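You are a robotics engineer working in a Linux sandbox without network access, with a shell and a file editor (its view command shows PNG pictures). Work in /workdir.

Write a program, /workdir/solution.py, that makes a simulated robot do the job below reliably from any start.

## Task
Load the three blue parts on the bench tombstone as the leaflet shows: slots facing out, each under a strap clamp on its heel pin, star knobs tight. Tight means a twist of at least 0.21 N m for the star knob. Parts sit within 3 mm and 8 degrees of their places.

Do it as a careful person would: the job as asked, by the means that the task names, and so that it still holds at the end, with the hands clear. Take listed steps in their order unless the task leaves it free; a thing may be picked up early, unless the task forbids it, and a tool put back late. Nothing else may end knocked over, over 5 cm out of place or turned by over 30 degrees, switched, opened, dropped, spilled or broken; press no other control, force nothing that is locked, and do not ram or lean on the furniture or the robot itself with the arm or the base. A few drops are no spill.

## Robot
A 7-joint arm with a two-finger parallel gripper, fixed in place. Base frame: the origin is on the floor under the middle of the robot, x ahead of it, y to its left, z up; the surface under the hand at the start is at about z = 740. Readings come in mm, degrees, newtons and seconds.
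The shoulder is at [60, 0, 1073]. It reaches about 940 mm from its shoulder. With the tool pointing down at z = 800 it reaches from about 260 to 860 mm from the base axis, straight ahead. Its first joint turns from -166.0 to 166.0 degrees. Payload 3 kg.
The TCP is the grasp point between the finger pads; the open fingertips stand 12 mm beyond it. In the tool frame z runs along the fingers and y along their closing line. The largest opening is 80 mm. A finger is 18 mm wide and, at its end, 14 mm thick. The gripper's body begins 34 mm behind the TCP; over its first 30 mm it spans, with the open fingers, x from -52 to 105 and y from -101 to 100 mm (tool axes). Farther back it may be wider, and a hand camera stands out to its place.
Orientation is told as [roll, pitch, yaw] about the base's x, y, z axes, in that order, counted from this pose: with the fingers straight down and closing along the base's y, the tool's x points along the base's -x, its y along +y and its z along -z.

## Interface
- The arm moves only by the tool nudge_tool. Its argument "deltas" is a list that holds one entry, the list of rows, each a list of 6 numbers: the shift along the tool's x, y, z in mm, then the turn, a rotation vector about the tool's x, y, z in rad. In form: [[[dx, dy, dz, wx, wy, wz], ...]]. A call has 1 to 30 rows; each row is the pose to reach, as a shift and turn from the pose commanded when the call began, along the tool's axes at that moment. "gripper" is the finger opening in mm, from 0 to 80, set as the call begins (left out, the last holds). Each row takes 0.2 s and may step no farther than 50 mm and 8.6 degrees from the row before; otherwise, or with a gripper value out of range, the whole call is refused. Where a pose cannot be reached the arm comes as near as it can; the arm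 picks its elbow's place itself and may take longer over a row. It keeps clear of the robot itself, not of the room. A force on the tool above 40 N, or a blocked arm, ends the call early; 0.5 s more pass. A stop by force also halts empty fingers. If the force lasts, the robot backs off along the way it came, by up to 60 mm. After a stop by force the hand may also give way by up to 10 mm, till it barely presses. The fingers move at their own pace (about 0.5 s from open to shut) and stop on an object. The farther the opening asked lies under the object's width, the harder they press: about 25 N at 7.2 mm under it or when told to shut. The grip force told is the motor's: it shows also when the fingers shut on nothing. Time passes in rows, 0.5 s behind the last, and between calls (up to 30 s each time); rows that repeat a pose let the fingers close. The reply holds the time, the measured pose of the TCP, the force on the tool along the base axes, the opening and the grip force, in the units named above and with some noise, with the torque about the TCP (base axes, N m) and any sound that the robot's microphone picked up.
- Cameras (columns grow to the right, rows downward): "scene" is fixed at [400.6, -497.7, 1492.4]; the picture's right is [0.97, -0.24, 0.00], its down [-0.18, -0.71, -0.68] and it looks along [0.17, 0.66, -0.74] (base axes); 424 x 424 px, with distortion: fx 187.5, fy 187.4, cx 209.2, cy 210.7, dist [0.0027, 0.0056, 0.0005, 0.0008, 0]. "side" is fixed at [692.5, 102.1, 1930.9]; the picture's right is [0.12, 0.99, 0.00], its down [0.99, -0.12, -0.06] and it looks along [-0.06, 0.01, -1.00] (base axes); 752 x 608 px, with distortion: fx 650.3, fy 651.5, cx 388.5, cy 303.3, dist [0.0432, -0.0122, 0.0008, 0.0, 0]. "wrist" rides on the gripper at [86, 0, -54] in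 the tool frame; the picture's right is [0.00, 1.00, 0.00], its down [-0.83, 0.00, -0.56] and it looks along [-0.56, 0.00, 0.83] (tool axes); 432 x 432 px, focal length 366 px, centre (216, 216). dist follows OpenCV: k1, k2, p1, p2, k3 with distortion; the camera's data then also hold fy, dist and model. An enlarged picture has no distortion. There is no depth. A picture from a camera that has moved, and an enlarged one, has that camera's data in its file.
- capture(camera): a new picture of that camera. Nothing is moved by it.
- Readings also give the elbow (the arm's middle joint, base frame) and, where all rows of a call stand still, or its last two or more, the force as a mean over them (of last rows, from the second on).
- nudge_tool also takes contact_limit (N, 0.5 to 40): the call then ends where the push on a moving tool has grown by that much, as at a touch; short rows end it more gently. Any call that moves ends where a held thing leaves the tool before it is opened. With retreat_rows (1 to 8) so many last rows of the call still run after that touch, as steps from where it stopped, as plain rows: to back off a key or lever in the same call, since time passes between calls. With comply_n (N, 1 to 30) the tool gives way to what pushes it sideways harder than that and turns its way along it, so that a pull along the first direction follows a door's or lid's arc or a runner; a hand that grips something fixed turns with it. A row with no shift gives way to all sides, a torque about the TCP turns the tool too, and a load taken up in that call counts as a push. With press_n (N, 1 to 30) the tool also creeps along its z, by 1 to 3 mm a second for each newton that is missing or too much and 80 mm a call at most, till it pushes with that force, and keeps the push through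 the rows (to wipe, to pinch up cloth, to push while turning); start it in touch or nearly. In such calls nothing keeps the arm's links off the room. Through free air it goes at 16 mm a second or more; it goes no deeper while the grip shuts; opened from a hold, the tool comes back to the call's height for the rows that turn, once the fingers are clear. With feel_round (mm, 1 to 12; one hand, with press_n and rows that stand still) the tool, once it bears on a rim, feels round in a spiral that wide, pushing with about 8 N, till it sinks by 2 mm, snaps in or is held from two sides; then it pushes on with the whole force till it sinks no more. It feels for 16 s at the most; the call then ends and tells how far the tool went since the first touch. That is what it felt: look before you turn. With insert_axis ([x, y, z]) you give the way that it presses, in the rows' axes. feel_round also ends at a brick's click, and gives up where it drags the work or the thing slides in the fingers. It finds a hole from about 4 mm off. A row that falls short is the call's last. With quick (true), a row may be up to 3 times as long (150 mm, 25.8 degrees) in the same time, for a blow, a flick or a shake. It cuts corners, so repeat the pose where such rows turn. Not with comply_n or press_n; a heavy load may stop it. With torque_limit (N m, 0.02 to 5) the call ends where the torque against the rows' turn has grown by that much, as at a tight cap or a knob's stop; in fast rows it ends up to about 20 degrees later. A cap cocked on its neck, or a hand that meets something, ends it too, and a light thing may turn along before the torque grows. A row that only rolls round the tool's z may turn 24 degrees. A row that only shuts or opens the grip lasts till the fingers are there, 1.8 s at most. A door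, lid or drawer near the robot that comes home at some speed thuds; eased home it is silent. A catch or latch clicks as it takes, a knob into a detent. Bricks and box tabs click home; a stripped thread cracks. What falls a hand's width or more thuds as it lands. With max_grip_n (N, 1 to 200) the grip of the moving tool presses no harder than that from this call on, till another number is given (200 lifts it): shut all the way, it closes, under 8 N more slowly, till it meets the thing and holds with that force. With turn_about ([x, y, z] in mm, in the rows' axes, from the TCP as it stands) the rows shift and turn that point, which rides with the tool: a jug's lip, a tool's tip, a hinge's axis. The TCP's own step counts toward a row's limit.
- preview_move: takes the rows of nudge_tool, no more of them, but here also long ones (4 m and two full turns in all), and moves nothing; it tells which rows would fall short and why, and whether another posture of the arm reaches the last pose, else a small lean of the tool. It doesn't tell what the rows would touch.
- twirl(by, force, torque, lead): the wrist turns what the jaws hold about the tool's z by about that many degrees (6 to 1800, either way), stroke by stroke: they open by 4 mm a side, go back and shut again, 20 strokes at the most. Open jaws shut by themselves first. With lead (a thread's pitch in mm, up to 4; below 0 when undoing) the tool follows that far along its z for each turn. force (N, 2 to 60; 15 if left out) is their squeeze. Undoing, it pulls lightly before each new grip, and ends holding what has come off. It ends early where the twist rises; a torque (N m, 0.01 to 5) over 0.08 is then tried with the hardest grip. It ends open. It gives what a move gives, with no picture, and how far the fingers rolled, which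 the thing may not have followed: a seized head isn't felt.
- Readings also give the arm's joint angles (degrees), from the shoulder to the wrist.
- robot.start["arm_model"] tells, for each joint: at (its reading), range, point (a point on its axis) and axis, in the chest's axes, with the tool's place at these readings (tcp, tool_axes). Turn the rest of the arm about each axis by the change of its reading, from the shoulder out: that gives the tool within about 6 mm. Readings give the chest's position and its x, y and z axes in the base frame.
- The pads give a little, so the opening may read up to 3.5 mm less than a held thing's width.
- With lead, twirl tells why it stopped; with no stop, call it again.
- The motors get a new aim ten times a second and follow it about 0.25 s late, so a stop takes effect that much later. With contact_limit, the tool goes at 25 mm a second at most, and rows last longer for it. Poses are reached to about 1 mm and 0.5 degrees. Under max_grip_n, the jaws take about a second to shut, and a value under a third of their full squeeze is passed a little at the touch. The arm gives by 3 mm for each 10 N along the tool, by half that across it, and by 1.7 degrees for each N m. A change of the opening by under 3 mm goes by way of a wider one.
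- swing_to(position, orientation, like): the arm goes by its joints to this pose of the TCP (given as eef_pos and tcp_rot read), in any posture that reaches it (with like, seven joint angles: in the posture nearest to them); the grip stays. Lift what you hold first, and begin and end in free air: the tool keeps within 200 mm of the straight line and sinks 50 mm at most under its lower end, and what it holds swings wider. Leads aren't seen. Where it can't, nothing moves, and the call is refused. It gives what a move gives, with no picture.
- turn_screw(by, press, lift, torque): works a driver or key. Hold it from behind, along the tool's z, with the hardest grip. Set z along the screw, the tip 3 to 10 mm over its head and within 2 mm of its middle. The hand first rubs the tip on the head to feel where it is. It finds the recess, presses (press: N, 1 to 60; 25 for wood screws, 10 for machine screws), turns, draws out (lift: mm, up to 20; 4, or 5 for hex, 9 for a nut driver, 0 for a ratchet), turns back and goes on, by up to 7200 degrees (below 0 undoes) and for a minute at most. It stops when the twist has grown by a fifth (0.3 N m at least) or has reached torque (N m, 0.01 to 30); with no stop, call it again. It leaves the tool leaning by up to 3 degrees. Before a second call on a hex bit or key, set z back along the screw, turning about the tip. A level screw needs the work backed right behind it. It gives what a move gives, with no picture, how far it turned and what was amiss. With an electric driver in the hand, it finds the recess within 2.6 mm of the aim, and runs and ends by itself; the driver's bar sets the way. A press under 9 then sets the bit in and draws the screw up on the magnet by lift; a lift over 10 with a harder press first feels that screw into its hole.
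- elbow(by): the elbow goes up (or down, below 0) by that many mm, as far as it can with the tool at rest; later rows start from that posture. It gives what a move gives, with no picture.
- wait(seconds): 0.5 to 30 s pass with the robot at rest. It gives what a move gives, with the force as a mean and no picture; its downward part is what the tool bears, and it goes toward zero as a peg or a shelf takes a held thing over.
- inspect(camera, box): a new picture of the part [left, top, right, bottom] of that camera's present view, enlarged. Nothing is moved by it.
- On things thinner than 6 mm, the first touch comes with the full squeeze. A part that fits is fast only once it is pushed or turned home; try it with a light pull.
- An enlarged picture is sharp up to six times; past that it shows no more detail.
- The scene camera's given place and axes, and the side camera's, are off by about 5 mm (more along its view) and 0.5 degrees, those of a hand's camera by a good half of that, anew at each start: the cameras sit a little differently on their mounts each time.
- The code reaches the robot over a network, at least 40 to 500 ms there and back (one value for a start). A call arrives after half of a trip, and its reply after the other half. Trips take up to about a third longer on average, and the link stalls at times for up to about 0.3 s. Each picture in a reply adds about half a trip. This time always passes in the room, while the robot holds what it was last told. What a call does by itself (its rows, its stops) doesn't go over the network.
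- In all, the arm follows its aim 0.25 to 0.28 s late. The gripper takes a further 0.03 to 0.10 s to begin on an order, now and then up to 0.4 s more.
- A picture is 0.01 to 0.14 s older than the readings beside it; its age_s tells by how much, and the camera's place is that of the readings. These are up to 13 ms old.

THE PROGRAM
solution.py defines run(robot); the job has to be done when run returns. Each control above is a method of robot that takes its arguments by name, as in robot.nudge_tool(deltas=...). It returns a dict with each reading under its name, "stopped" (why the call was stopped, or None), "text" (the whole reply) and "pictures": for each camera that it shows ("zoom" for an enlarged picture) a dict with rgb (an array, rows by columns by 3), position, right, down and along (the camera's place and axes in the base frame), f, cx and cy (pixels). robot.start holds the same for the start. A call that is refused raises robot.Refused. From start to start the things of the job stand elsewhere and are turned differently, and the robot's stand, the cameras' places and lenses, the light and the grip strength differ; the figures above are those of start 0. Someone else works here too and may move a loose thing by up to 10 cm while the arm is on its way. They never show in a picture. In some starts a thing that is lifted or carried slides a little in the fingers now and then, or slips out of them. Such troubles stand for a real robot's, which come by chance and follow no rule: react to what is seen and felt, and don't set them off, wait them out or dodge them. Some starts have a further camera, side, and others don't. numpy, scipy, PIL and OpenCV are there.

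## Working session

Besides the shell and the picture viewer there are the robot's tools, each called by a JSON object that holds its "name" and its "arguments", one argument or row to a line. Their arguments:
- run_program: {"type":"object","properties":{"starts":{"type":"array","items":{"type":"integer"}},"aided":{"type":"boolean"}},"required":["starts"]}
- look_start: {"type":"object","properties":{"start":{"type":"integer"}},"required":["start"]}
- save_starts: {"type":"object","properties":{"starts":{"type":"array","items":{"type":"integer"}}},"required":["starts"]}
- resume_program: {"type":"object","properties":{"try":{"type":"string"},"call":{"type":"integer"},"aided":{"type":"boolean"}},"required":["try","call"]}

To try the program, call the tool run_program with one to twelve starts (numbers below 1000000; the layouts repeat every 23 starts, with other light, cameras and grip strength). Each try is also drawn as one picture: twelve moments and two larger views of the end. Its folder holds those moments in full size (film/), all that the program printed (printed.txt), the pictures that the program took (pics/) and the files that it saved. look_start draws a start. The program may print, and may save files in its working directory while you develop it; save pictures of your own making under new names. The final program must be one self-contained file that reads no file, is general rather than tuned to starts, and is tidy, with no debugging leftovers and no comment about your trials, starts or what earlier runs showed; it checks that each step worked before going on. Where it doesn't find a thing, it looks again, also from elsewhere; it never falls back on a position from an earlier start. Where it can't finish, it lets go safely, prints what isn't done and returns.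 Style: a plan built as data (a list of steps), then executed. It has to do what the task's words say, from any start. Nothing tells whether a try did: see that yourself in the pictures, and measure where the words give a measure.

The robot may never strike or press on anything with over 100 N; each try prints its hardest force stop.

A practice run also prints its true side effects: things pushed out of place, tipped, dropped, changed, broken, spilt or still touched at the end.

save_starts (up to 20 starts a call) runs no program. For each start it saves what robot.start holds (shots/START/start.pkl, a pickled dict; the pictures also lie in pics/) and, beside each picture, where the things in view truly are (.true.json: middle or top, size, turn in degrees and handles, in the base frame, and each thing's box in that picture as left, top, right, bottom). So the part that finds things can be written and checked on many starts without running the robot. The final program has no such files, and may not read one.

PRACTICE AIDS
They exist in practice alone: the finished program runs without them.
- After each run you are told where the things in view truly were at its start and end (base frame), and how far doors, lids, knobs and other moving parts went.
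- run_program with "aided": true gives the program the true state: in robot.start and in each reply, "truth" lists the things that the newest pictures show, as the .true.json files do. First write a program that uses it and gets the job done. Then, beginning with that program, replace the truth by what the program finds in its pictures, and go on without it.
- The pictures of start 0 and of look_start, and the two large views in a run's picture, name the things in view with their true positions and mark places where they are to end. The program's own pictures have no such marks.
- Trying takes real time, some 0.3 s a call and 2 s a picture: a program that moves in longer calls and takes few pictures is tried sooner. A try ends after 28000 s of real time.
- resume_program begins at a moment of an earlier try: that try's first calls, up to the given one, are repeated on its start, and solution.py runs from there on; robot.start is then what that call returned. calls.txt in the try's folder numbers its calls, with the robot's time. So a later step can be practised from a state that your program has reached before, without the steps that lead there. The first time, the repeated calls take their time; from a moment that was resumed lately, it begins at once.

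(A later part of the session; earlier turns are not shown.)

```bash
cd /workdir && cat src/s1_geometry.py src/s2_arm.py src/s3_camera.py
```

```text
"""Load three blue parts on the bench tombstone: parts, heel pins, strap clamps, star knobs.

Everything is found with the wrist camera, by fitting known shapes to its pictures.
Lengths are in mm and angles in degrees. A pose is a 4 x 4 matrix.
"""
from dataclasses import dataclass
from itertools import product

import cv2
import numpy as np
from scipy.ndimage import map_coordinates
from scipy.spatial.transform import Rotation


class Trouble(Exception):
    """Something did not go as planned; the caller may look again and retry."""


# ---------------------------------------------------------------- poses and boxes

X, Y, Z = np.eye(3)


def pose(rotation=None, position=(0, 0, 0)):
    T = np.eye(4)
    if rotation is not None:
        T[:3, :3] = rotation
    T[:3, 3] = position
    return T


def shift(*position):
    return pose(None, np.ravel(position))


def turn(axis, degrees=1.0):
    return pose(Rotation.from_rotvec(np.radians(degrees) * np.asarray(axis, float)).as_matrix())


def inverse(T):
    return np.linalg.inv(T)


def moved(T, points):
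    return np.asarray(points, float) @ T[:3, :3].T + T[:3, 3]


def turned_in_place(T, rotation):
    """T turned about its own origin by a rotation given in the outer frame."""
    return pose(rotation[:3, :3] @ T[:3, :3], T[:3, 3])


def rotation_vector(R):
    return Rotation.from_matrix(R[..., :3, :3]).as_rotvec(degrees=True)


def unit(v):
    return v / np.maximum(np.linalg.norm(v, axis=-1, keepdims=True), 1e-9)


def angle_between(a, b):
    return np.degrees(np.arccos(np.clip(np.sum(unit(a) * unit(b), -1), -1, 1)))


def swing_onto(a, b):
    """The shortest rotation that takes direction a to direction b."""
    axis = np.cross(a, b)
    if np.linalg.norm(axis) < 1e-6:
        axis = np.cross(a, X if abs(a[0]) < 0.7 else Y)
    return turn(unit(axis), angle_between(a, b))


def heading(v):
    return np.degrees(np.arctan2(v[1], v[0]))


def distance(A, B):
    return float(np.linalg.norm(A[:3, 3] - B[:3, 3]))


def between(A, B, share):
    rotation = turn(rotation_vector(B[:3, :3] @ A[:3, :3].T), share)
    return shift(share * (B[:3, 3] - A[:3, 3])) @ turned_in_place(A, rotation)


CORNERS = np.array([[x, y, z] for x in (-1, 1) for y in (-1, 1) for z in (-1, 1)], float)


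class Boxes:
    """Oriented boxes: frames (..., n, 4, 4) and half sizes (n, 3)."""

    def __init__(self, frames=np.zeros((0, 4, 4)), halves=np.zeros((0, 3))):
        self.frames, self.halves = frames, halves

    @staticmethod
    def spanning(*spans):
        """Boxes from rows of (x0, x1, y0, y1, z0, z1)."""
        spans = np.array(spans, float).reshape(-1, 3, 2)
        return Boxes(np.array([shift(s.mean(1)) for s in spans]), np.abs(spans[..., 1] - spans[..., 0]) / 2)

    def __add__(self, other):
        return Boxes(np.concatenate([self.frames, other.frames], -3), np.concatenate([self.halves, other.halves]))

    def __getitem__(self, index):
        return Boxes(self.frames[..., index, :, :], self.halves[index])

    def at(self, T):
        return Boxes(T[..., None, :, :] @ self.frames, self.halves)

    def grown(self, margin):
        return Boxes(self.frames, self.halves + margin)

    def corners(self):
        local = CORNERS * self.halves[:, None]
        return local @ np.swapaxes(self.frames[..., :3, :3], -1, -2) + self.frames[..., None, :3, 3]

    def distances(self, points):
        """From each point to the nearest box."""
        result = np.full(points.shape[:-1], np.inf)
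        for frame, half in zip(self.frames, self.halves):
            outside = np.maximum(np.abs((points - frame[:3, 3]) @ frame[:3, :3]) - half, 0)
            result = np.minimum(result, np.linalg.norm(outside, axis=-1))
        return result

    def gaps(self, others, enough=40.0):
        """For each box, a lower bound of its distance to the nearest of the others."""
        frames = self.frames.reshape(-1, 4, 4)
        halves = np.broadcast_to(self.halves, self.frames.shape[:-2] + (3,)).reshape(-1, 3)
        result = np.full(len(frames), float(enough))
        for frame, half in zip(others.frames, others.halves):
            offset = (frames[:, :3, 3] - frame[:3, 3]) @ frame[:3, :3]
            outside = np.linalg.norm(np.maximum(np.abs(offset) - half, 0), axis=1)
            near = np.flatnonzero(outside - np.linalg.norm(halves, axis=1) < result)
            if not len(near):
                continue
            own = np.swapaxes(frames[near, :3, :3], 1, 2) @ frame[:3, :3]
            crossed = unit(np.cross(own[:, :, None], np.eye(3)).reshape(-1, 9, 3) + 1e-6 * Z)
            axes = np.concatenate([np.broadcast_to(np.eye(3), own.shape), own, crossed], 1)
            apart = np.abs(axes @ offset[near, :, None])[..., 0] - np.abs(axes) @ half
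            apart -= (np.abs(axes @ np.swapaxes(own, 1, 2)) @ halves[near, :, None])[..., 0]
            result[near] = np.minimum(result[near], apart.max(1))
        return result.reshape(self.frames.shape[:-2])

    def entries(self, origin, targets):
        """Where the lines from origin (0) through the targets (1) first enter a box."""
        if not len(self.halves):
            return np.full(len(targets), np.inf)
        axes = self.frames[:, :3, :3]
        start = (origin - self.frames[:, None, :3, 3]) @ axes
        way = (targets - origin) @ axes + 1e-9
        low, high = (-self.halves[:, None] - start) / way, (self.halves[:, None] - start) / way
        enter, leave = np.minimum(low, high).max(2), np.maximum(low, high).min(2)
        return np.where((enter < leave) & (enter > 0), enter, np.inf).min(0)


def ring(radius, z, count=24):
    angles = np.linspace(0, 2 * np.pi, count, endpoint=False)
    return np.c_[radius * np.cos(angles), radius * np.sin(angles), np.full(count, z)]


def lathe(*profile):
    return np.vstack([ring(radius, z) for radius, z in profile])


def bevelled(boxes, bevel):
    return list(np.concatenate([boxes.grown(-bevel * (1 - axis)).corners() for axis in np.eye(3)], 1))


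def extruded(half_width, *profile):
    return np.array([[x, y, z] for y in (-half_width, half_width) for x, z in profile], float)


# ---------------------------------------------------------------- the hand

DOWN = pose(np.diag([-1.0, 1.0, -1.0]))
CAMERA_MOUNT = pose(np.array([[0, 1, 0], [-0.8272, 0, -0.5619], [-0.5619, 0, 0.8272]]).T, (86, 0, -54))
CAMERA_PITCH = 34.2
FINGERTIP = 12.0
FULL_OPENING = 80.0
HAND_BODY = (Boxes.spanning((-21, 21, -101, 101, -50, -34), (-32, 32, -104, 104, -126, -50),
                            (-52, -20, -17, 17, -77, -37), (30, 80, -6, 6, -96, -60),
                            (-46, 46, -46, 46, -265, -100), (-45, 45, -102, -40, -148, -102))
             + Boxes.spanning((-13, 13, -14, 14, -24, -1)).at(CAMERA_MOUNT))


def fingers(opening):
    spans = []
    for side in (-1, 1):
        inner = side * opening / 2
        spans += [(-9.5, 9.5, inner, inner + side * 14, -12, FINGERTIP),
                  (-10.5, 10.5, inner + side * 5, inner + side * 26, -36, -12)]
    return Boxes.spanning(*spans)


# ---------------------------------------------------------------- the bench
# The bench frame has its origin on the table under the middle of the tombstone's
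# loading face; x runs into the tombstone and z up.

TABLE_HEIGHT = 740.0
STATIONS = (0.0, 90.0, -90.0)
BLOCK_TOP, LEDGE_TOP, DOWEL_TOP, STUD_TOP = 147.0, 58.0, 74.0, 186.0
DOWEL_X, STUD_X, HOLE_X = -14.7, 15.8, 45.8

BLOCK = Boxes.spanning((0, 65.6, -134.4, 134.4, 0, BLOCK_TOP))
LEDGE = Boxes.spanning((-36, 0, -134.4, 134.4, 0, LEDGE_TOP))
PLATE = Boxes.spanning((-61, 89.6, -150.6, 150.6, 0, 38))
PALLET = Boxes.spanning((-80, 100, -174.8, 174.8, 0, 20))
RACKS = Boxes.spanning((-80.4, 100, -251.3, -219.6, 0, 21.5), (-84, 143, 256, 344, 0, 12))
PEGS = Boxes.spanning(*[(x - 6, x + 6, 294, 306, 12, 26) for x in (-40, 30, 100)])
DOWELS = Boxes.spanning(*[(DOWEL_X - 6, DOWEL_X + 6, y - 6, y + 6, LEDGE_TOP, DOWEL_TOP) for y in STATIONS])
STUDS = Boxes.spanning(*[(STUD_X - 4, STUD_X + 4, y - 4, y + 4, BLOCK_TOP, STUD_TOP) for y in STATIONS])
SCREW_HEADS = Boxes.spanning((-56, -45, -141, 141, 38, 42))
FIXTURE = BLOCK + LEDGE + PLATE + PALLET + RACKS
TABLE = Boxes.spanning((-380, 440, -615, 615, -60, 0))

# The leaflet's frame: x runs up the slanted board from the middle of its foot.
LEAFLET = Boxes.spanning((-4, 308, -220, 220, -130, 7))
LEAFLET_SLOPE = 60.0
LEAFLET_DRAWINGS = ([(35, 105, -195, -57, 1.0), (30, 70, -42, 91, 1.0), (70, 110, -15, 70, 1.0), (30, 80, 110, 192, 0.5),
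                     (117, 141, 104, 128, 1.0)] + [(164, 210, y - 42, y + 42, 0.5) for y in (-150, -50, 50, 150)])


# ---------------------------------------------------------------- the arm

def tool_pose(reading):
    rotation = Rotation.from_euler("xyz", reading["tcp_rot"], degrees=True).as_matrix()
    return pose(rotation @ DOWN[:3, :3], reading["eef_pos"])


class Kinematics:
    """The arm's joints and links, for many postures at once."""

    JOINT_MARGIN = 4.0
    STRAIGHTEST_ELBOW = 36.0
    # Along the sixth axis, back along the fifth, radius.
    WRIST_BALLS = np.array([(-16, 0, 51), (18, 0, 51), (50, 0, 51), (82, 0, 50), (85, 50, 42), (85, 100, 38), (75, 150, 38),
                            (40, 200, 55), (0, 240, 62), (0, 300, 62), (0, 360, 62)], float)

    def __init__(self, start):
        model = start["arm_model"]
        chest = pose(np.array(start["chest axes"]).T, start["chest position"])
        self.rest = np.array(model["at"])
        self.points = moved(chest, model["point"])
        self.axes = unit(np.array(model["axis"]) @ chest[:3, :3].T)
        self.tool = chest @ pose(np.array(model["tool_axes"]).T, model["tcp"])
        self.shoulder = self.points[1]
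        self.low, self.high = (np.array(model["range"]) + [self.JOINT_MARGIN, -self.JOINT_MARGIN]).T
        self.low[3] = self.STRAIGHTEST_ELBOW

    def forward(self, joints):
        """Tool poses, and each joint's point and axis, for postures (n, 7)."""
        T = np.tile(np.eye(4), (len(joints), 1, 1))
        points, axes = [], []
        for point, axis, angles in zip(self.points, self.axes, np.radians(joints - self.rest).T):
            points.append(T[:, :3, :3] @ point + T[:, :3, 3])
            axes.append(T[:, :3, :3] @ axis)
            step = np.tile(np.eye(4), (len(joints), 1, 1))
            step[:, :3, :3] = Rotation.from_rotvec(angles[:, None] * axis).as_matrix()
            step[:, :3, 3] = point - step[:, :3, :3] @ point
            T = T @ step
        return T @ self.tool, np.stack(points, 1), np.stack(axes, 1)

    def solve(self, tools, seeds=None):
        """Postures for tool poses (n, 4, 4), elbow up or near the seeds, and which are reached."""
        if seeds is None:
            bearing = heading((tools[:, :3, 3] - self.shoulder).T)
            upright = tools[:, :3, 1] - tools[:, :3, 2] * (tools[:, 2, 1] / (tools[:, 2, 2] - 1))[:, None]
            roll = bearing - heading(upright.T) + 90
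            middle = (self.low[6] + self.high[6]) / 2
            joints = np.tile([0.0, 25, 0, 100, 0, 55, 0], (len(tools), 1))
            joints[:, 0], joints[:, 6] = bearing, (roll - middle + 180) % 360 - 180 + middle
            rounds, centring = 36, 24
        else:
            joints = np.array(np.broadcast_to(seeds, (len(tools), 7)), float)
            rounds, centring = 14, 0
        for count in range(rounds):
            now, points, axes = self.forward(joints)
            error = np.c_[(tools[:, :3, 3] - now[:, :3, 3]) / 300,
                          np.radians(rotation_vector(tools @ inverse(now)))]
            rates = np.concatenate([np.cross(axes, now[:, None, :3, 3] - points) / 300, axes], 2)
            rates[(joints <= self.low) | (joints >= self.high)] *= 0.15
            spread = rates @ np.linalg.inv(np.swapaxes(rates, 1, 2) @ rates + 1e-4 * np.eye(6))
            wish = np.zeros_like(joints)
            wish[:, 2] = -0.3 * np.radians(joints[:, 2]) * (count < centring)
            step = wish + (spread @ (error - (wish[:, None] @ rates)[:, 0])[..., None])[..., 0]
            step *= np.minimum(1, 0.35 / (np.abs(step).max(1, keepdims=True) + 1e-9))
            joints = np.clip(joints + np.degrees(step), self.low, self.high)
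        return joints, np.abs(error).max(1) < 1e-3

    def link_gaps(self, joints, obstacles):
        """How far the wrist and the forearm, taken as rows of balls, stay from the obstacles."""
        _, points, axes = self.forward(joints)
        aside, back, radius = self.WRIST_BALLS.T
        centres = points[:, 5, None] + aside[:, None] * axes[:, 5, None] - back[:, None] * axes[:, 4, None]
        bridge = (points[:, 5] + points[:, 6] - axes[:, 6] * np.sum((points[:, 6] - points[:, 5]) * axes[:, 6], 1)[:, None]) / 2
        return np.minimum((obstacles.distances(centres) - radius).min(1), obstacles.distances(bridge) - 48)


class Arm:
    """The robot's controls, in terms of tool poses."""

    def __init__(self, robot):
        self.robot = robot
        self.kinematics = Kinematics(robot.start)
        self.note(robot.start)
        self.aim = self.tool

    def note(self, reading):
        self.reading = reading
        self.tool = tool_pose(reading)
        self.joints = np.array(reading["joint angles"])
        self.opening = reading["gripper_width"]
        self.stopped = reading["stopped"]

    def swing(self, tool, joints=None):
        """Go through free air by the joints, which lands more exactly than a nudge; tell whether it could."""
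        angles = Rotation.from_matrix(tool[:3, :3] @ DOWN[:3, :3]).as_euler("xyz", degrees=True)
        like = self.joints if joints is None else joints
        try:
            self.note(self.robot.swing_to(position=tool[:3, 3].tolist(), orientation=angles.tolist(),
                                          like=like.tolist()))
        except self.robot.Refused:
            return False
        self.aim = self.tool if self.stopped else tool
        if self.stopped:
            raise Trouble(f"the arm was stopped on its way ({self.stopped})")
        return True

    def line(self, tool, step=30.0, turn_step=5.0, rest=0, **options):
        """Go straight to a pose; tell whether the way was free."""
        while True:
            way = inverse(self.aim) @ tool
            whole = np.r_[way[:3, 3], np.radians(rotation_vector(way))]
            count = int(max(np.linalg.norm(whole[:3]) / step, np.linalg.norm(whole[3:]) / np.radians(turn_step))) + 1
            now = min(count, 30 - rest)
            rows = [(whole * min(k + 1, now) / count).tolist() for k in range(now + rest)]
            self.note(self.robot.nudge_tool(deltas=[rows], **options))
            self.aim = between(self.aim, tool, now / count)
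            if self.stopped or distance(self.aim, self.tool) > 8:
                self.aim = self.tool
                return False
            if now == count:
                return True

    def grip(self, opening):
        self.line(self.aim, rest=2, gripper=float(np.clip(opening, 0, FULL_OPENING)))
< truncated lines 347-380 >
...     axes = Rotation.from_matrix(np.c_[picture["right"], picture["down"], picture["along"]]).as_matrix()
        self.told = pose(axes, picture["position"])
        self.opening = opening
        self.tints, self.purities = {}, {}
        self.place()
        self.range = range_ or max(self.eye[2] - TABLE_HEIGHT, 120)

    def place(self):
        """Work out the poses of tool and camera from the present calibration."""
        told = shift(self.camera.bias[:3]) @ turned_in_place(self.told, turn(self.camera.bias[3:]))
        self.tool = told @ inverse(CAMERA_MOUNT)
        self.frame = told @ self.camera.correction
        self.eye = self.frame[:3, 3]
        self.hand = fingers(self.opening).grown(1.5).at(self.tool)

    def local(self, points):
        return (points - self.eye) @ self.frame[:3, :3]

    def project(self, points):
        local = self.local(points)
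        return self.centre + self.focal * local[..., :2] / np.maximum(local[..., 2:], 1)

    def rays(self, pixels):
        flat = (np.asarray(pixels, float) - self.centre) / self.focal
        return np.concatenate([flat, np.ones_like(flat[..., :1])], -1) @ self.frame[:3, :3].T

    def scale(self, point):
        """Pixels per mm at a point."""
        return self.focal / max(self.local(point)[2], 1)

    def shows(self, pixels, border=2):
        return np.all((pixels > border) & (pixels < self.size - border), -1)

    def sees(self, points, boxes):
        """Which points are in the picture with none of the boxes or fingers before them."""
        seen = self.shows(self.project(points))
        seen[seen] = (boxes + self.hand).entries(self.eye, points[seen]) > 0.995
        return seen

    def tint(self, colour):
        """How much of a colour each pixel holds, counted from the bare table's brightness."""
        if colour not in self.tints:
            smooth = cv2.GaussianBlur(self.rgb, (0, 0), 0.6) / self.camera.white
            self.tints[colour] = smooth @ COLOURS[colour].astype(np.float32) / np.percentile(smooth.mean(2), 75)
        return self.tints[colour]

    def brightness(self):
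        return 0.07 - self.tint("dark")

    def purity(self, colour):
        """About 1 where a pixel is of a colour, in light or in shade, and 0 where it isn't."""
        if colour not in self.purities:
            grey = self.brightness()
            if colour == "dark":
                width = int(45 * self.focal / self.range)
                around = cv2.morphologyEx(grey, cv2.MORPH_CLOSE, np.ones((width, width)))
                coloured = np.maximum.reduce([self.tint(other) for other in ("blue", "gold", "red")])
                self.purities[colour] = 1.6 * (1 - grey / around) - 2 * np.maximum(coloured / grey - 0.15, 0)
            else:
                self.purities[colour] = self.tint(colour) / grey
        return self.purities[colour]

    def border(self, colour, pixels, normals, reach):
        """How far along each normal a patch of a colour ends, and whether it does end there."""
        purity = self.purity(colour)
        miss, height = self.edges(self.tint(colour) if colour == "dark" else np.clip(purity, 0, 1.1), pixels, normals, reach)
        sides = pixels + (miss + np.array([[-2.5], [2.5]]))[..., None] * normals
        inner, outer = self.sample(purity, sides)
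        if colour != "dark":
            # Blur lets the brighter side of an edge spill over the darker one.
            miss += 0.6 * np.diff(np.log(self.sample(self.brightness(), sides)), axis=0)[0]
        return miss, (height > 0.03) & (inner > np.maximum(outer, 0) + 0.25)

    def sample(self, image, pixels):
        return map_coordinates(image, [pixels[..., 1] - 0.5, pixels[..., 0] - 0.5], order=1, mode="nearest")

    def edges(self, image, pixels, normals, reach, either_way=False):
        """How far along each normal the image falls most steeply, and by how much."""
        step = max(0.5, reach / 10)
        offsets = np.arange(-np.ceil(reach / step) - 2, np.ceil(reach / step) + 3) * step
        line = pixels[:, None] + offsets[:, None] * normals[:, None]
        aside = normals[:, None, ::-1] * [1, -1]
        profile = self.sample(image, line + aside * np.array([-1, 0, 1])[:, None, None, None]).mean(0)
        fall = profile[:, :-2] - profile[:, 2:]
        if either_way:
            fall = np.abs(fall)
        peaks = (fall[:, 1:-1] >= fall[:, :-2]) & (fall[:, 1:-1] >= fall[:, 2:])
        best = np.argmax(peaks * fall[:, 1:-1] / (1 + (offsets[2:-2] / reach) ** 2), 1) + 1
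        rows = np.arange(len(best))
        before, peak, after = fall[rows, best - 1], fall[rows, best], fall[rows, best + 1]
        fine = np.clip(0.5 * (before - after) / np.minimum(before - 2 * peak + after, -1e-6), -1, 1)
        height = np.where(peaks[rows, best - 1], peak + 0.5 * (before + after), 0)
        return offsets[best + 1] + step * fine, height

    def rates(self, points, normals):
        """How far each point's image moves along its normal per mm that the point moves."""
        local = self.local(points)
        across = np.c_[normals, -np.sum(normals * local[:, :2], 1) / local[:, 2]]
        return self.focal / local[:, 2:] * across @ self.frame[:3, :3].T

    def outline(self, pieces, spacing):
        """Points on the outline of a body made of convex pieces, and the outward normals."""
        hulls = []
        for piece in pieces:
            flat = self.project(piece)
            order = cv2.convexHull(flat.astype(np.float32), returnPoints=False).ravel()
            if len(order) > 2:
                sides = np.roll(flat[order], -1, 0) - flat[order]
                hulls.append((piece[order], flat[order], unit(sides[:, ::-1] * [1, -1]), np.linalg.norm(sides, axis=1)))
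        points, normals = [np.zeros((0, 3))], [np.zeros((0, 2))]
        for hull in hulls:
            corners, _, outward, lengths = hull
            ends = np.cumsum(lengths)
            along = np.arange(0.5, min(ends[-1] / spacing, 150)) * max(spacing, ends[-1] / 150)
            side = np.minimum(np.searchsorted(ends, along), len(ends) - 1)
            share = (ends[side] - along) / np.maximum(lengths[side], 1e-6)
            found = corners[(side + 1) % len(corners)] * (1 - share[:, None]) + corners[side] * share[:, None]
            beyond = self.project(found) + 0.3 * outward[side]
            free = np.ones(len(found), bool)
            for other in hulls:
                if other is not hull:
                    free &= (beyond @ other[2].T - np.sum(other[1] * other[2], 1)).max(1) > 0
            points.append(found[free])
            normals.append(outward[side][free])
        return np.vstack(points), np.vstack(normals)

    def silhouette(self, pieces):
        mask = np.zeros(self.rgb.shape[:2], np.uint8)
        for piece in pieces:
            if self.local(piece)[:, 2].min() > 5:
                hull = cv2.convexHull((self.project(piece) - 0.5).astype(np.float32))
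                cv2.fillConvexPoly(mask, np.round(hull * 8).astype(np.int32), 1, shift=3)
        return mask


class Camera:
    """The wrist camera. Its told pose is a little off, both on its mount and in the room."""

    def __init__(self, arm):
        self.arm = arm
        first = arm.robot.start["pictures"]["wrist"]
        self.focal, self.size = first["f"], first["rgb"].shape[0]
        self.correction = np.eye(4)
        self.bias = np.zeros(6)
        self.white = np.ones(3)
        self.misreadings = []

    def take(self, point=None, span=None):
        """A picture; with a point, one enlarged to about that many mm round it."""
        box = range_ = None
        if point is not None:
            local = moved(inverse(self.arm.tool @ CAMERA_MOUNT @ self.correction), point)
            range_ = local[2]
            half = int(max(self.focal * span / range_, self.size / 5) / 2)
            if half < 0.42 * self.size:
                middle = np.clip(self.size / 2 + self.focal * local[:2] / local[2], half, self.size - half)
                box = np.r_[middle - half, middle + half].astype(int).tolist()
        if box:
            picture = self.arm.robot.inspect(camera="wrist", box=box)["pictures"]["zoom"]
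        else:
            picture = self.arm.robot.capture(camera="wrist")["pictures"]["wrist"]
        view = View(self, picture, self.arm.opening, range_)
        expected = self.arm.tool @ CAMERA_MOUNT
        self.misreadings.append(np.r_[expected[:3, 3] - view.told[:3, 3], rotation_vector(expected @ inverse(view.told))])
        return view

    def balance(self, views):
        """Take the room's bias from the tool's readings, and white from the grey bench."""
        self.bias = np.mean(self.misreadings, 0)
        pixels = np.vstack([view.rgb[::4, ::4].reshape(-1, 3) for view in views])
        grey = pixels.mean(1)
        bright = pixels[grey > np.percentile(grey, 50)]
        self.white = np.median(bright / bright.mean(1, keepdims=True), 0)
        for view in views:
            view.tints, view.purities = {}, {}
            view.place()


# ---------------------------------------------------------------- finding the tombstone

def guess_bench(view):
    """Match the plan of the tombstone's dark plates with a picture taken from above."""
    cell, cells, half = 5.0, 200, 72
    ray = view.rays(view.centre)
    level = TABLE_HEIGHT + 18
    corner = view.eye + ray * (level - view.eye[2]) / ray[2] - [cell * cells / 2, cell * cells / 2, 0]
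    grid = corner + cell * np.stack([*np.meshgrid(np.arange(cells), np.arange(cells)), np.zeros((cells, cells))], -1)
    seen = view.sees(grid, Boxes())
    plan = (np.clip(view.sample(view.tint("dark"), view.project(grid)) * 4 + 2.7, -1, 1) * seen).astype(np.float32)

    pattern = np.zeros((2 * half + 1, 2 * half + 1), np.float32)
    hidden = Boxes.spanning((-10, 125, -160, 160, 0, 0))
    for boxes, value in ((PALLET.grown(18), -1), (PALLET, 1), (PLATE, -1), (LEDGE, 1), (hidden, 0)):
        for corners in boxes.corners():
            low, high = (np.round(c[:2] / cell).astype(int) + half for c in (corners.min(0), corners.max(0)))
            pattern[low[1]:high[1], low[0]:high[0]] = value
    best = (-np.inf, None)
    for yaw in range(-180, 180, 3):
        turned = cv2.warpAffine(pattern, cv2.getRotationMatrix2D((half, half), -yaw, 1), pattern.shape)
        match = cv2.filter2D(plan, -1, turned, borderType=cv2.BORDER_CONSTANT) / np.abs(pattern).sum()
        _, score, _, (column, row) = cv2.minMaxLoc(match)
        if score > best[0]:
            best = (score, shift(*grid[row, column, :2], TABLE_HEIGHT) @ turn(Z, yaw))
    return best


def fixture_marks():
    """Points on the tombstone's sharp edges, outward directions, and which are rims of dark discs."""
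    marks = []
    for box, count in ((BLOCK, 24), (PLATE, 10)):
        top = box.corners()[0][[1, 5, 7, 3]]
        for start, end in zip(top, np.roll(top, -1, 0)):
            shares = np.linspace(0.05, 0.95, count if start[0] == end[0] else count // 2)
            marks += [[*(start + s * (end - start)), *unit(np.cross(end - start, Z)), 0] for s in shares]
    discs = [(HOLE_X, y, BLOCK_TOP, 5.7, 20) for y in STATIONS] + [(-50.2, y, 40.9, 5.3, 10) for y in (-135, -45, 45, 135)]
    for x, y, z, radius, count in discs:
        marks += [[*(out * radius + [x, y, z]), *out, 1] for out in ring(1, 0, count)]
    marks = np.array(marks)
    return marks[:, :3], marks[:, 3:6], marks[:, 6] > 0


def fit_bench(views, bench, reaches, calibrate=False):
    """Fit the bench's pose, and if asked the camera's mount, to the tombstone's edges.

    Returns the pose and the share of the expected edges that were found."""
    camera = views[0].camera
    marks, outward, disc = fixture_marks()
    for reach in reaches:
        rows, misses, weights = [], [], []
        for view in views:
            dark = view.tint("dark")
            points = moved(bench, marks)
            along = unit(view.project(moved(bench, marks + 0.1 * np.cross(Z, outward))) - view.project(points))
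            normals = along[:, ::-1] * [-1, 1]
            groups = [(points[disc], normals[disc], False, 1.0), (points[~disc], normals[~disc], True, 0.7),
                      (*view.outline(PALLET.at(bench).corners(), 12), False, 0.3)]
            for points, normals, either_way, trust in groups:
                seen = view.sees(points, FIXTURE.grown(-0.6).at(bench))
                points, normals = points[seen], normals[seen]
                if not len(points):
                    continue
                miss, height = view.edges(dark, view.project(points), normals, reach, either_way)
                rates = view.rates(points, normals)
                own = -rates @ view.frame[:3, :3]
                spin = np.cross(points - bench[:3, 3], rates)[:, 2:]
                rows.append(np.c_[rates, np.radians(spin), own, np.radians(np.cross(view.local(points), own))])
                misses.append(miss)
                weights.append(trust * (height > 0.05))
        if not rows:
            return bench, 0.0
        rows, misses, weights = np.vstack(rows), np.concatenate(misses), np.concatenate(weights)
        stiffness = np.diag([1e-3, 1e-3, 0.02, 1e-3] + [0.02 if calibrate else 1e9] * 6)
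        change = np.zeros(10)
        for _ in range(4):
            weighted = rows.T * weights / (1 + ((misses - rows @ change) / (reach / 4)) ** 2)
            change = np.linalg.solve(weighted @ rows + stiffness, weighted @ misses)
        bench = shift(change[:3]) @ bench @ turn(Z, change[3])
        camera.correction = camera.correction @ shift(change[4:7]) @ turn(change[7:])
        for view in views:
            view.place()
    return bench, float(np.mean((weights > 0) & (np.abs(misses - rows @ change) < 1)))


def find_leaflet(views, bench):
    """Match the leaflet's large drawings with pictures of the back of the bench."""
    cell = 8.0
    up, along = np.meshgrid(np.arange(14, 230, cell), np.arange(-480, 480, cell), indexing="ij")
    grid = np.stack([up, along, np.zeros_like(up)], -1)
    own = np.abs(along[0]) < 208
    pattern = np.zeros(up.shape, np.float32)
    for u0, u1, v0, v1, shade in LEAFLET_DRAWINGS:
        pattern[(up > u0) & (up < u1) & (along > v0) & (along < v1)] = shade
    best = (-np.inf, None)
    for x in range(150, 310, 6):
        for yaw in range(-16, 17, 2):
            board = bench @ shift(x, -170, 0) @ turn(Z, yaw) @ turn(Y, -LEAFLET_SLOPE)
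            pixels = [view.project(moved(board, grid)) for view in views]
            seen = np.array([view.shows(p) for view, p in zip(views, pixels)])
            shades = np.array([view.sample(view.tint("dark"), p) + 1 for view, p in zip(views, pixels)])
            plan = (np.sum(shades * seen, 0) / (seen.sum(0) + 0.5)).astype(np.float32)
            match = cv2.matchTemplate(plan, pattern[:, own], cv2.TM_CCOEFF_NORMED)[0]
            if match.max() > best[0]:
                best = (match.max(), board @ shift(0, (np.argmax(match) - np.argmax(own)) * cell, 0))
    return best
```

```bash
cd /workdir && sed -n 118,142p src/s2_arm.py; sed -n 1,25p src/s3_camera.py; cat src/s4_scene.py
```

```text
            self.aim = between(self.aim, tool, now / count)
            if self.stopped or distance(self.aim, self.tool) > 8:
                self.aim = self.tool
                return False
            if now == count:
                return True

    def grip(self, opening):
        self.line(self.aim, rest=2, gripper=float(np.clip(opening, 0, FULL_OPENING)))

    def call(self, control, **arguments):
        """Use a control that leaves the tool in a place of its own choosing."""
        self.note(getattr(self.robot, control)(**arguments))
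        self.aim = self.tool
        return self.reading

    def stand(self, rows=3, **options):
        return self.call("nudge_tool", deltas=[[[0.0] * 6] * rows], **options)


def looking_at(point, range_, yaw, slant):
    """The tool pose whose camera sees a point from that far, slanted from straight above."""
    tool = turn(Z, yaw) @ turn(Y, CAMERA_PITCH - slant) @ DOWN
    camera = tool @ CAMERA_MOUNT
    return shift(point - camera[:3, 2] * range_ - camera[:3, 3]) @ tool


# ---------------------------------------------------------------- pictures

COLOURS = {"blue": np.array([-1.0, 0, 1.0]), "gold": np.array([0, 1.8, -1.8]),
           "red": np.array([1.1, -1.6, 0.5]), "dark": np.full(3, -1 / 3)}


class View:
    """One picture of the wrist camera, with the tool's pose and opening at that time."""

    def __init__(self, camera, picture, opening, range_=None):
        self.camera = camera
        self.rgb = picture["rgb"].astype(np.float32)
        self.size = np.array(self.rgb.shape[1::-1])
        self.focal = picture["f"]
        self.centre = np.array([picture["cx"], picture["cy"]])
        axes = Rotation.from_matrix(np.c_[picture["right"], picture["down"], picture["along"]]).as_matrix()
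        self.told = pose(axes, picture["position"])
        self.opening = opening
        self.tints, self.purities = {}, {}
        self.place()
        self.range = range_ or max(self.eye[2] - TABLE_HEIGHT, 120)

    def place(self):


# ---------------------------------------------------------------- the loose things
# A thing's frame has its origin at the foot of its hole or shank, and the bench's axes once it is in place.

@dataclass(eq=False)
class Kind:
    name: str
    colour: str
    pieces: list        # convex pieces, for its outline
    boxes: Boxes        # for keeping clear of it
    rests: list         # (rotation, turn after which it looks the same) for each way that it can lie
    seat: tuple         # x and z of its place in the bench frame
    depth: float        # how far it slides, on its dowel or stud or in its hole, to get there

    def __post_init__(self):
        self.points = np.vstack(self.pieces)
        self.middle = (self.points.min(0) + self.points.max(0)) / 2
        self.radius = np.linalg.norm(self.points - self.middle, axis=1).max()

    def resting(self, rotation, spot):
        """Its pose when it lies so turned on a spot."""
        points = moved(rotation, self.points - self.middle)
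        return shift(spot - points[:, 2].min() * Z) @ rotation @ shift(-self.middle)


def round_boxes(radius, z0, z1):
    bar = Boxes.spanning((-0.96 * radius, 0.96 * radius, -0.42 * radius, 0.42 * radius, z0, z1))
    return bar + bar.at(turn(Z, 60)) + bar.at(turn(Z, 120))


UPRIGHT = np.eye(4)
STAR_PROFILE = ((-1, 7.4), (0, 8.4), (0, 20), (-1, 21))
LOBE = np.vstack([ring(4.5 + bevel, z, 12) + [x, 0, 0] for x in (-12.3, 12.3) for bevel, z in STAR_PROFILE])
PART = Kind("blue part", "blue",
            bevelled(Boxes.spanning((-14, 14, -23.5, 23.5, 0, 104), (-14, -9, -25.8, 25.8, 0, 104), (9, 14, -25.8, 25.8, 0, 104)), 1),
            Boxes.spanning((-14, 14, -26, 26, 0, 104)),
            [(UPRIGHT, 180), (turn(Y, 90), 180), (turn(X, 90), 180)], (DOWEL_X, LEDGE_TOP), DOWEL_TOP - LEDGE_TOP)
PIN = Kind("heel pin", "gold", [lathe((7.7, 16), (8.9, 17.2), (8.9, 32.7), (7.6, 34)), lathe((3.6, 0), (4.9, 1.3), (4.9, 16))],
           round_boxes(9, 16, 34) + Boxes.spanning((-4.5, 4.5, -4.5, 4.5, 0, 16)),
           [(UPRIGHT, 1), (turn(Y, 180), 1), (turn(Y, 90), 360)], (HOLE_X, BLOCK_TOP - 16), 16)
STRAP = Kind("strap clamp", "dark", [extruded(12.7, (-40, 0), (-40, 6.7), (-16, 16), (41.5, 16), (41.5, 0))],
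             Boxes.spanning((-40, 42, -13, 13, 0, 16)),
             [(UPRIGHT, 360), (turn(X, 180), 360), (turn(X, 90), 360), (turn(X, -90), 360), (turn(Y, 90), 360)],
             (STUD_X, STUD_TOP - 24), 24)
KNOB = Kind("star knob", "red", [lathe(*[(13.2 + bevel, z) for bevel, z in STAR_PROFILE]), lathe((9.15, 0), (9.15, 8))]
            + [moved(turn(Z, angle), LOBE) for angle in (0, 60, 120)],
            round_boxes(16.2, 7, 21) + Boxes.spanning((-8, 8, -8, 8, 0, 7)),
            [(UPRIGHT, 60), (turn(Y, 180), 60)] + [(turn(Y, tilt) @ turn(Z, roll), 360) for tilt in (90, 45) for roll in (-15, -45)],
            (STUD_X, STUD_TOP), 0)
KINDS = (PART, PIN, STRAP, KNOB)
POCKETS = [(0, 52, 16, 8.5)] + [(y, 52 + z, 3.5, 10) for y in (-12, 12) for z in (-29, 29)]


@dataclass(eq=False)
class Thing:
    kind: Kind
    pose: np.ndarray
    station: float = None
    tight: bool = False

    @property
    def middle(self):
        return moved(self.pose, self.kind.middle)

    @property
    def pieces(self):
        return [moved(self.pose, piece) for piece in self.kind.pieces]

    @property
    def boxes(self):
        return self.kind.boxes.at(self.pose)


ON_A_LEVEL = np.array([20, 20, 20, 1e-3, 1e-3, 20])
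ON_ITS_SUPPORT = np.array([20, 20, 1e-3, 1e-3, 1e-3, 20])
ANY_WAY = np.full(6, 20)


def trace(thing, views, screens, reach):
    """Follow a thing's outline in the pictures.

    For each point of it that should be seen: how it moves outward with a shift and turn of the
    thing, how far out the real edge is, whether there is one, and how exact that is (mm)."""
    columns = [np.zeros((0, 9))]
    pieces, middle, colour = thing.pieces, thing.middle, thing.kind.colour
    for view in views:
        scale = view.scale(middle)
        if view.local(middle)[2] < 20:
            continue
        points, normals = view.outline(pieces, max(2.0 * scale, 2))
        pixels = view.project(points)
        seen = view.sees(points, screens.before) & (view.sample(screens.unclear(view), pixels + 2 * normals) < 0.5)
        if not seen.any():
            continue
        points, normals, pixels = points[seen], normals[seen], pixels[seen]
        miss, edge = view.border(colour, pixels, normals, max(reach * scale, 2))
        rates = view.rates(points, normals) / scale
        columns.append(np.c_[rates, np.radians(np.cross(points - middle, rates)), miss / scale, edge,
                             np.full(len(miss), 0.5 + 0.7 / scale)])
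    columns = np.vstack(columns)
    return columns[:, :6], *columns[:, 6:].T


def fit(thing, views, screens, reaches, give, axes=np.eye(3)):
    """Fit a thing to the pictures. give tells how far it may be off, along and about the axes.

    Returns the fitted thing and the share of its outline that agrees with the pictures."""
    basis = np.kron(np.eye(2), axes)
    total = np.zeros(6)
    for reach in reaches:
        rows, misses, found, slack = trace(thing, views, screens, reach)
        if found.sum() < 8:
            return thing, 0.0
        rows = rows @ basis
        change = np.zeros(6)
        for _ in range(3):
            weighted = rows.T * found / (slack ** 2 + (3 * slack * (misses - rows @ change) / reach) ** 2)
            change = np.linalg.solve(weighted @ rows + np.diag(2 / give ** 2), weighted @ misses - 2 * total / give ** 2)
        total += change
        step, middle = basis @ change, thing.middle
        thing = Thing(thing.kind, shift(middle + step[:3]) @ turn(step[3:]) @ shift(-middle) @ thing.pose)
    return thing, float(np.sum(found / (1 + ((misses - rows @ change) / slack) ** 4)) / max(len(found), 25))


def in_sight(thing, views, screens):
    """Whether the pictures show enough of a thing's outline to tell anything."""
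    return len(trace(thing, views, screens, 2)[1]) >= 18


def slot_evidence(part, views, screens):
    """Above 0 if the pictures show the part's slots on the side that its pose has them, else below."""
    across, along = np.meshgrid(np.arange(-22.0, 23), np.arange(4.0, 101))
    pockets = np.any([(np.abs(across - y) < width) & (np.abs(along - z) < height) for y, z, width, height in POCKETS], 0)
    evidence = 0.0
    for side in (-1, 1):
        points = moved(part.pose, np.stack([np.full_like(across, 14 * side), across, along], -1))
        for view in views:
            facing = side * part.pose[:3, 0] @ unit(view.eye - part.middle)
            pixels = view.project(points)
            seen = view.sees(points, screens.before.grown(3)) & (view.sample(view.purity("blue"), pixels) > 0.5)
            seen = pockets & (cv2.erode(seen.astype(np.uint8), np.ones((7, 7))) > 0)
            if facing > 0.15 and seen.sum() > 100:
                shade = np.log(view.sample(view.brightness(), pixels))
                detail = np.abs(cv2.GaussianBlur(shade, (0, 0), 1) - cv2.GaussianBlur(shade, (0, 0), 3.5))
                slotted = np.clip(np.log(np.median(detail[seen]) / 0.015), -1, 1)
                evidence -= side * slotted * seen.sum() / pockets.sum() * min(2 * facing, 1)
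    return evidence


class Screens:
    """What hides a thing of one colour: boxes before it, and parts of pictures that tell nothing of it."""

    def __init__(self, scene, colour, others):
        self.before = sum((other.boxes for other in others), (FIXTURE + STUDS).grown(-0.7).at(scene.bench))
        self.ground = list(scene.leaflet.corners())
        if colour == "dark":
            self.ground += list((PALLET + RACKS + Boxes.spanning((-36, 0, -135, 135, 38, BLOCK_TOP))).at(scene.bench).corners())
        self.unlike = [piece for other in others if other.kind.colour != colour for piece in other.pieces]
        self.unlike.append(BLOCK.at(scene.bench).corners()[0, 1::2])
        self.like = [piece for other in others if other.kind.colour == colour for piece in other.pieces]
        self.masks = {}

    def unclear(self, view):
        if view not in self.masks:
            mask = view.silhouette(self.ground) > view.silhouette(self.unlike)
            mask = mask | view.silhouette(self.like + list(view.hand.corners()))
            self.masks[view] = cv2.dilate(mask, np.ones((3, 3))).astype(np.float32)
        return self.masks[view]


class Scene:
    """What is known of the bench and the things on it."""

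    def __init__(self):
        self.bench = None
        self.leaflet = Boxes.spanning((-2000, 2000, -2000, 2000, 0, TABLE_HEIGHT + 275))
        self.things = []

    def obstacles(self, *without, table=True):
        boxes = self.leaflet
        if self.bench is not None:
            boxes += (FIXTURE + DOWELS + STUDS + PEGS + SCREW_HEADS + (TABLE if table else Boxes())).at(self.bench)
        return sum((thing.boxes for thing in self.things if thing not in without), boxes)

    def loose(self, kind):
        return [thing for thing in self.things if thing.kind is kind and thing.station is None]

    def missing(self, kind):
        return sum(thing.kind is kind for thing in self.things) < len(STATIONS)

    def near(self, point, radius):
        """The loose things within a radius of a point, the nearest first."""
        apart = {thing: np.linalg.norm(thing.middle - point) for thing in self.things if thing.station is None}
        return sorted((thing for thing in apart if apart[thing] < radius), key=apart.get)

    def loaded(self, kind, station):
        return next((thing for thing in self.things if thing.kind is kind and thing.station == station), None)

    def place_for(self, kind, station):
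        return self.bench @ shift(kind.seat[0], station, kind.seat[1])

    def in_the_way(self, station):
        """The loose things that lie where something is to go at a station."""
        places = sum((kind.boxes.at(self.place_for(kind, station)) for kind in KINDS), Boxes())
        return [thing for thing in self.things if thing.station is None and thing.boxes.gaps(places).min() < 12]

    def screens(self, colour, without=None):
        return Screens(self, colour, [thing for thing in self.things if thing is not without])

    def floor(self, points):
        """The height of the table or the tombstone under each point."""
        local = moved(inverse(self.bench), points)[..., None, :2]
        over = np.all(np.abs(local - FIXTURE.frames[:, :2, 3]) < FIXTURE.halves[:, :2], -1)
        return TABLE_HEIGHT + np.max(over * 2 * FIXTURE.halves[:, 2], -1)

    def observe(self, views, middle, radius, kinds=KINDS):
        """Bring the loose things within a radius up to date: confirm, drop or add them."""
        for kind in kinds:
            for thing in self.loose(kind):
                screens = self.screens(kind.colour, thing)
                witnesses = self.witnesses(thing.middle, views, screens)
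                if np.linalg.norm((thing.middle - middle)[:2]) < radius and len(witnesses) > 1:
                    fitted, share = self.settle(thing, witnesses, screens, (4, 3))
                    if share > 0.55:
                        thing.pose = fitted.pose
                    else:
                        self.things.remove(thing)
            self.search(kind, views, middle, radius)

    @staticmethod
    def witnesses(point, views, screens, count=4):
        """The views that see a point best, from well apart."""
        views = [view for view in views if view.shows(view.project(point), 15 * view.scale(point))
                 and view.sees(point[None] + 6 * Z, screens.before)[0]]
        chosen = []
        while views and len(chosen) < count:
            apart = [min([angle_between(view.eye - point, other.eye - point) for other in chosen] + [35]) for view in views]
            chosen.append(views.pop(int(np.argmax([view.scale(point) * (a + 5) for view, a in zip(views, apart)]))))
        return chosen

    def search(self, kind, views, middle, radius):
        """Add the things of a kind whose colour shows where nothing known explains it."""
        cell = 4.0
        local = np.stack(np.meshgrid(np.arange(-370, 300, cell), np.arange(-605, 605, cell), [0]), -1)[:, :, 0]
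        spots = moved(self.bench, local)
        spots[..., 2] = self.floor(spots)
        wanted = np.linalg.norm((spots - middle)[..., :2], axis=-1) < radius
        screens = None
        for _ in range(12):
            if screens is None:
                screens = self.screens(kind.colour)
                votes, count = np.zeros((2,) + wanted.shape)
                for view in views:
                    points = spots[wanted] + min(kind.middle[2], 16) * Z
                    vote = self.votes(view, kind, points, screens)
                    votes[wanted] += vote
                    count[wanted] += vote != 0
                promise = cv2.blur(votes / (count + 0.7), (3, 3))
            spot = np.unravel_index(np.argmax(promise * wanted), wanted.shape)
            if (promise * wanted)[spot] < 0.25:
                break
            thing, share = self.identify(kind, spots[spot], views, screens)
            if share > 0.55 and thing.boxes.gaps(screens.before + self.leaflet).min() > -5:
                self.things.append(thing)
                screens = None
            else:
                wanted &= np.linalg.norm(spots - spots[spot], axis=-1) > 0.6 * kind.radius + 8
        if kind is PART:
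            for part in self.loose(PART):
                if slot_evidence(part, views, self.screens("blue", part)) < 0:
                    part.pose = part.pose @ turn(Z, 180)

    @staticmethod
    def votes(view, kind, points, screens):
        """For each point, whether the view shows the kind's colour there (1), another (-1) or can't tell (0)."""
        pixels = view.project(points)
        clear = view.sees(points, screens.before) * (view.sample(screens.unclear(view), pixels) < 0.5)
        return np.clip((view.sample(view.purity(kind.colour), pixels) - 0.42) / 0.25, -1, 1) * clear

    def identify(self, kind, spot, views, screens):
        """The best pose for a thing of a kind near a spot, from all the ways that it can lie."""
        views = self.witnesses(spot + 10 * Z, views, screens)
        if len(views) < 2:
            return None, 0.0
        cell, half = kind.radius / 16, 50
        offsets = cell * np.stack(np.meshgrid(*[np.arange(-half, half + 1)] * 2, [0]), -1)[:, :, 0]
        guesses = []
        for rest, period in kind.rests:
            level = moved(kind.resting(rest, spot), kind.middle)
            plans = [self.votes(view, kind, level + offsets, screens).astype(np.float32) for view in views]
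            options = []
            for yaw in range(0, period, 15):
                guess = Thing(kind, kind.resting(turn(Z, yaw) @ rest, spot))
                match = 0
                for view, plan in zip(views, plans):
                    shadow = np.zeros((61, 61), np.uint8)
                    for piece in guess.pieces:
                        cast = view.eye + (piece - view.eye) * (level[2] - view.eye[2]) / (piece[:, 2:] - view.eye[2])
                        hull = cv2.convexHull((8 * ((cast - level)[:, :2] / cell + 30)).astype(np.int32))
                        cv2.fillConvexPoly(shadow, hull, 1, shift=3)
                    match = match + cv2.matchTemplate(plan, shadow.astype(np.float32), cv2.TM_CCORR)
                _, score, _, where = cv2.minMaxLoc(match)
                options.append((score, yaw, shift(*(cell * (np.array(where) - half + 30)), 0) @ guess.pose))
            options.sort(key=lambda option: -option[0])
            guesses += options[:1] + [other for other in options if 50 < abs(other[1] - options[0][1]) < 310][:1]
        guesses.sort(key=lambda guess: -guess[0])
        fits = [self.settle(Thing(kind, T), views, screens, (8, 6, 4, 3)) for score, _, T in guesses[:4]
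                if score > 0.7 * guesses[0][0]]
        return max(fits, key=lambda result: result[1], default=(None, 0.0))

    def settle(self, thing, views, screens, reaches):
        """Fit a thing as lying flat on its support, or, if that agrees much less, as leaning."""
        fine = (2, 1.5, 1.5)
        level, _ = fit(thing, views, screens, reaches, ON_A_LEVEL)
        points = moved(level.pose, level.kind.points)
        floors = np.r_[self.floor(points), self.floor(level.middle), TABLE_HEIGHT, TABLE_HEIGHT + level.kind.seat[1]]
        drop = floors[np.argmin(np.abs(floors - points[:, 2].min()))] - points[:, 2].min()
        level, share = fit(Thing(level.kind, shift(drop * Z) @ level.pose), views, screens, (3,) + fine, ON_ITS_SUPPORT)
        if share < 0.75:
            leaning, leaning_share = fit(thing, views, screens, tuple(np.repeat(reaches, 2)) + fine, ANY_WAY)
            propped = leaning.boxes.gaps(self.obstacles(thing)).min() < 3
            if propped and leaning_share - 0.12 > share:
                return leaning, leaning_share - 0.12
        return level, share
```

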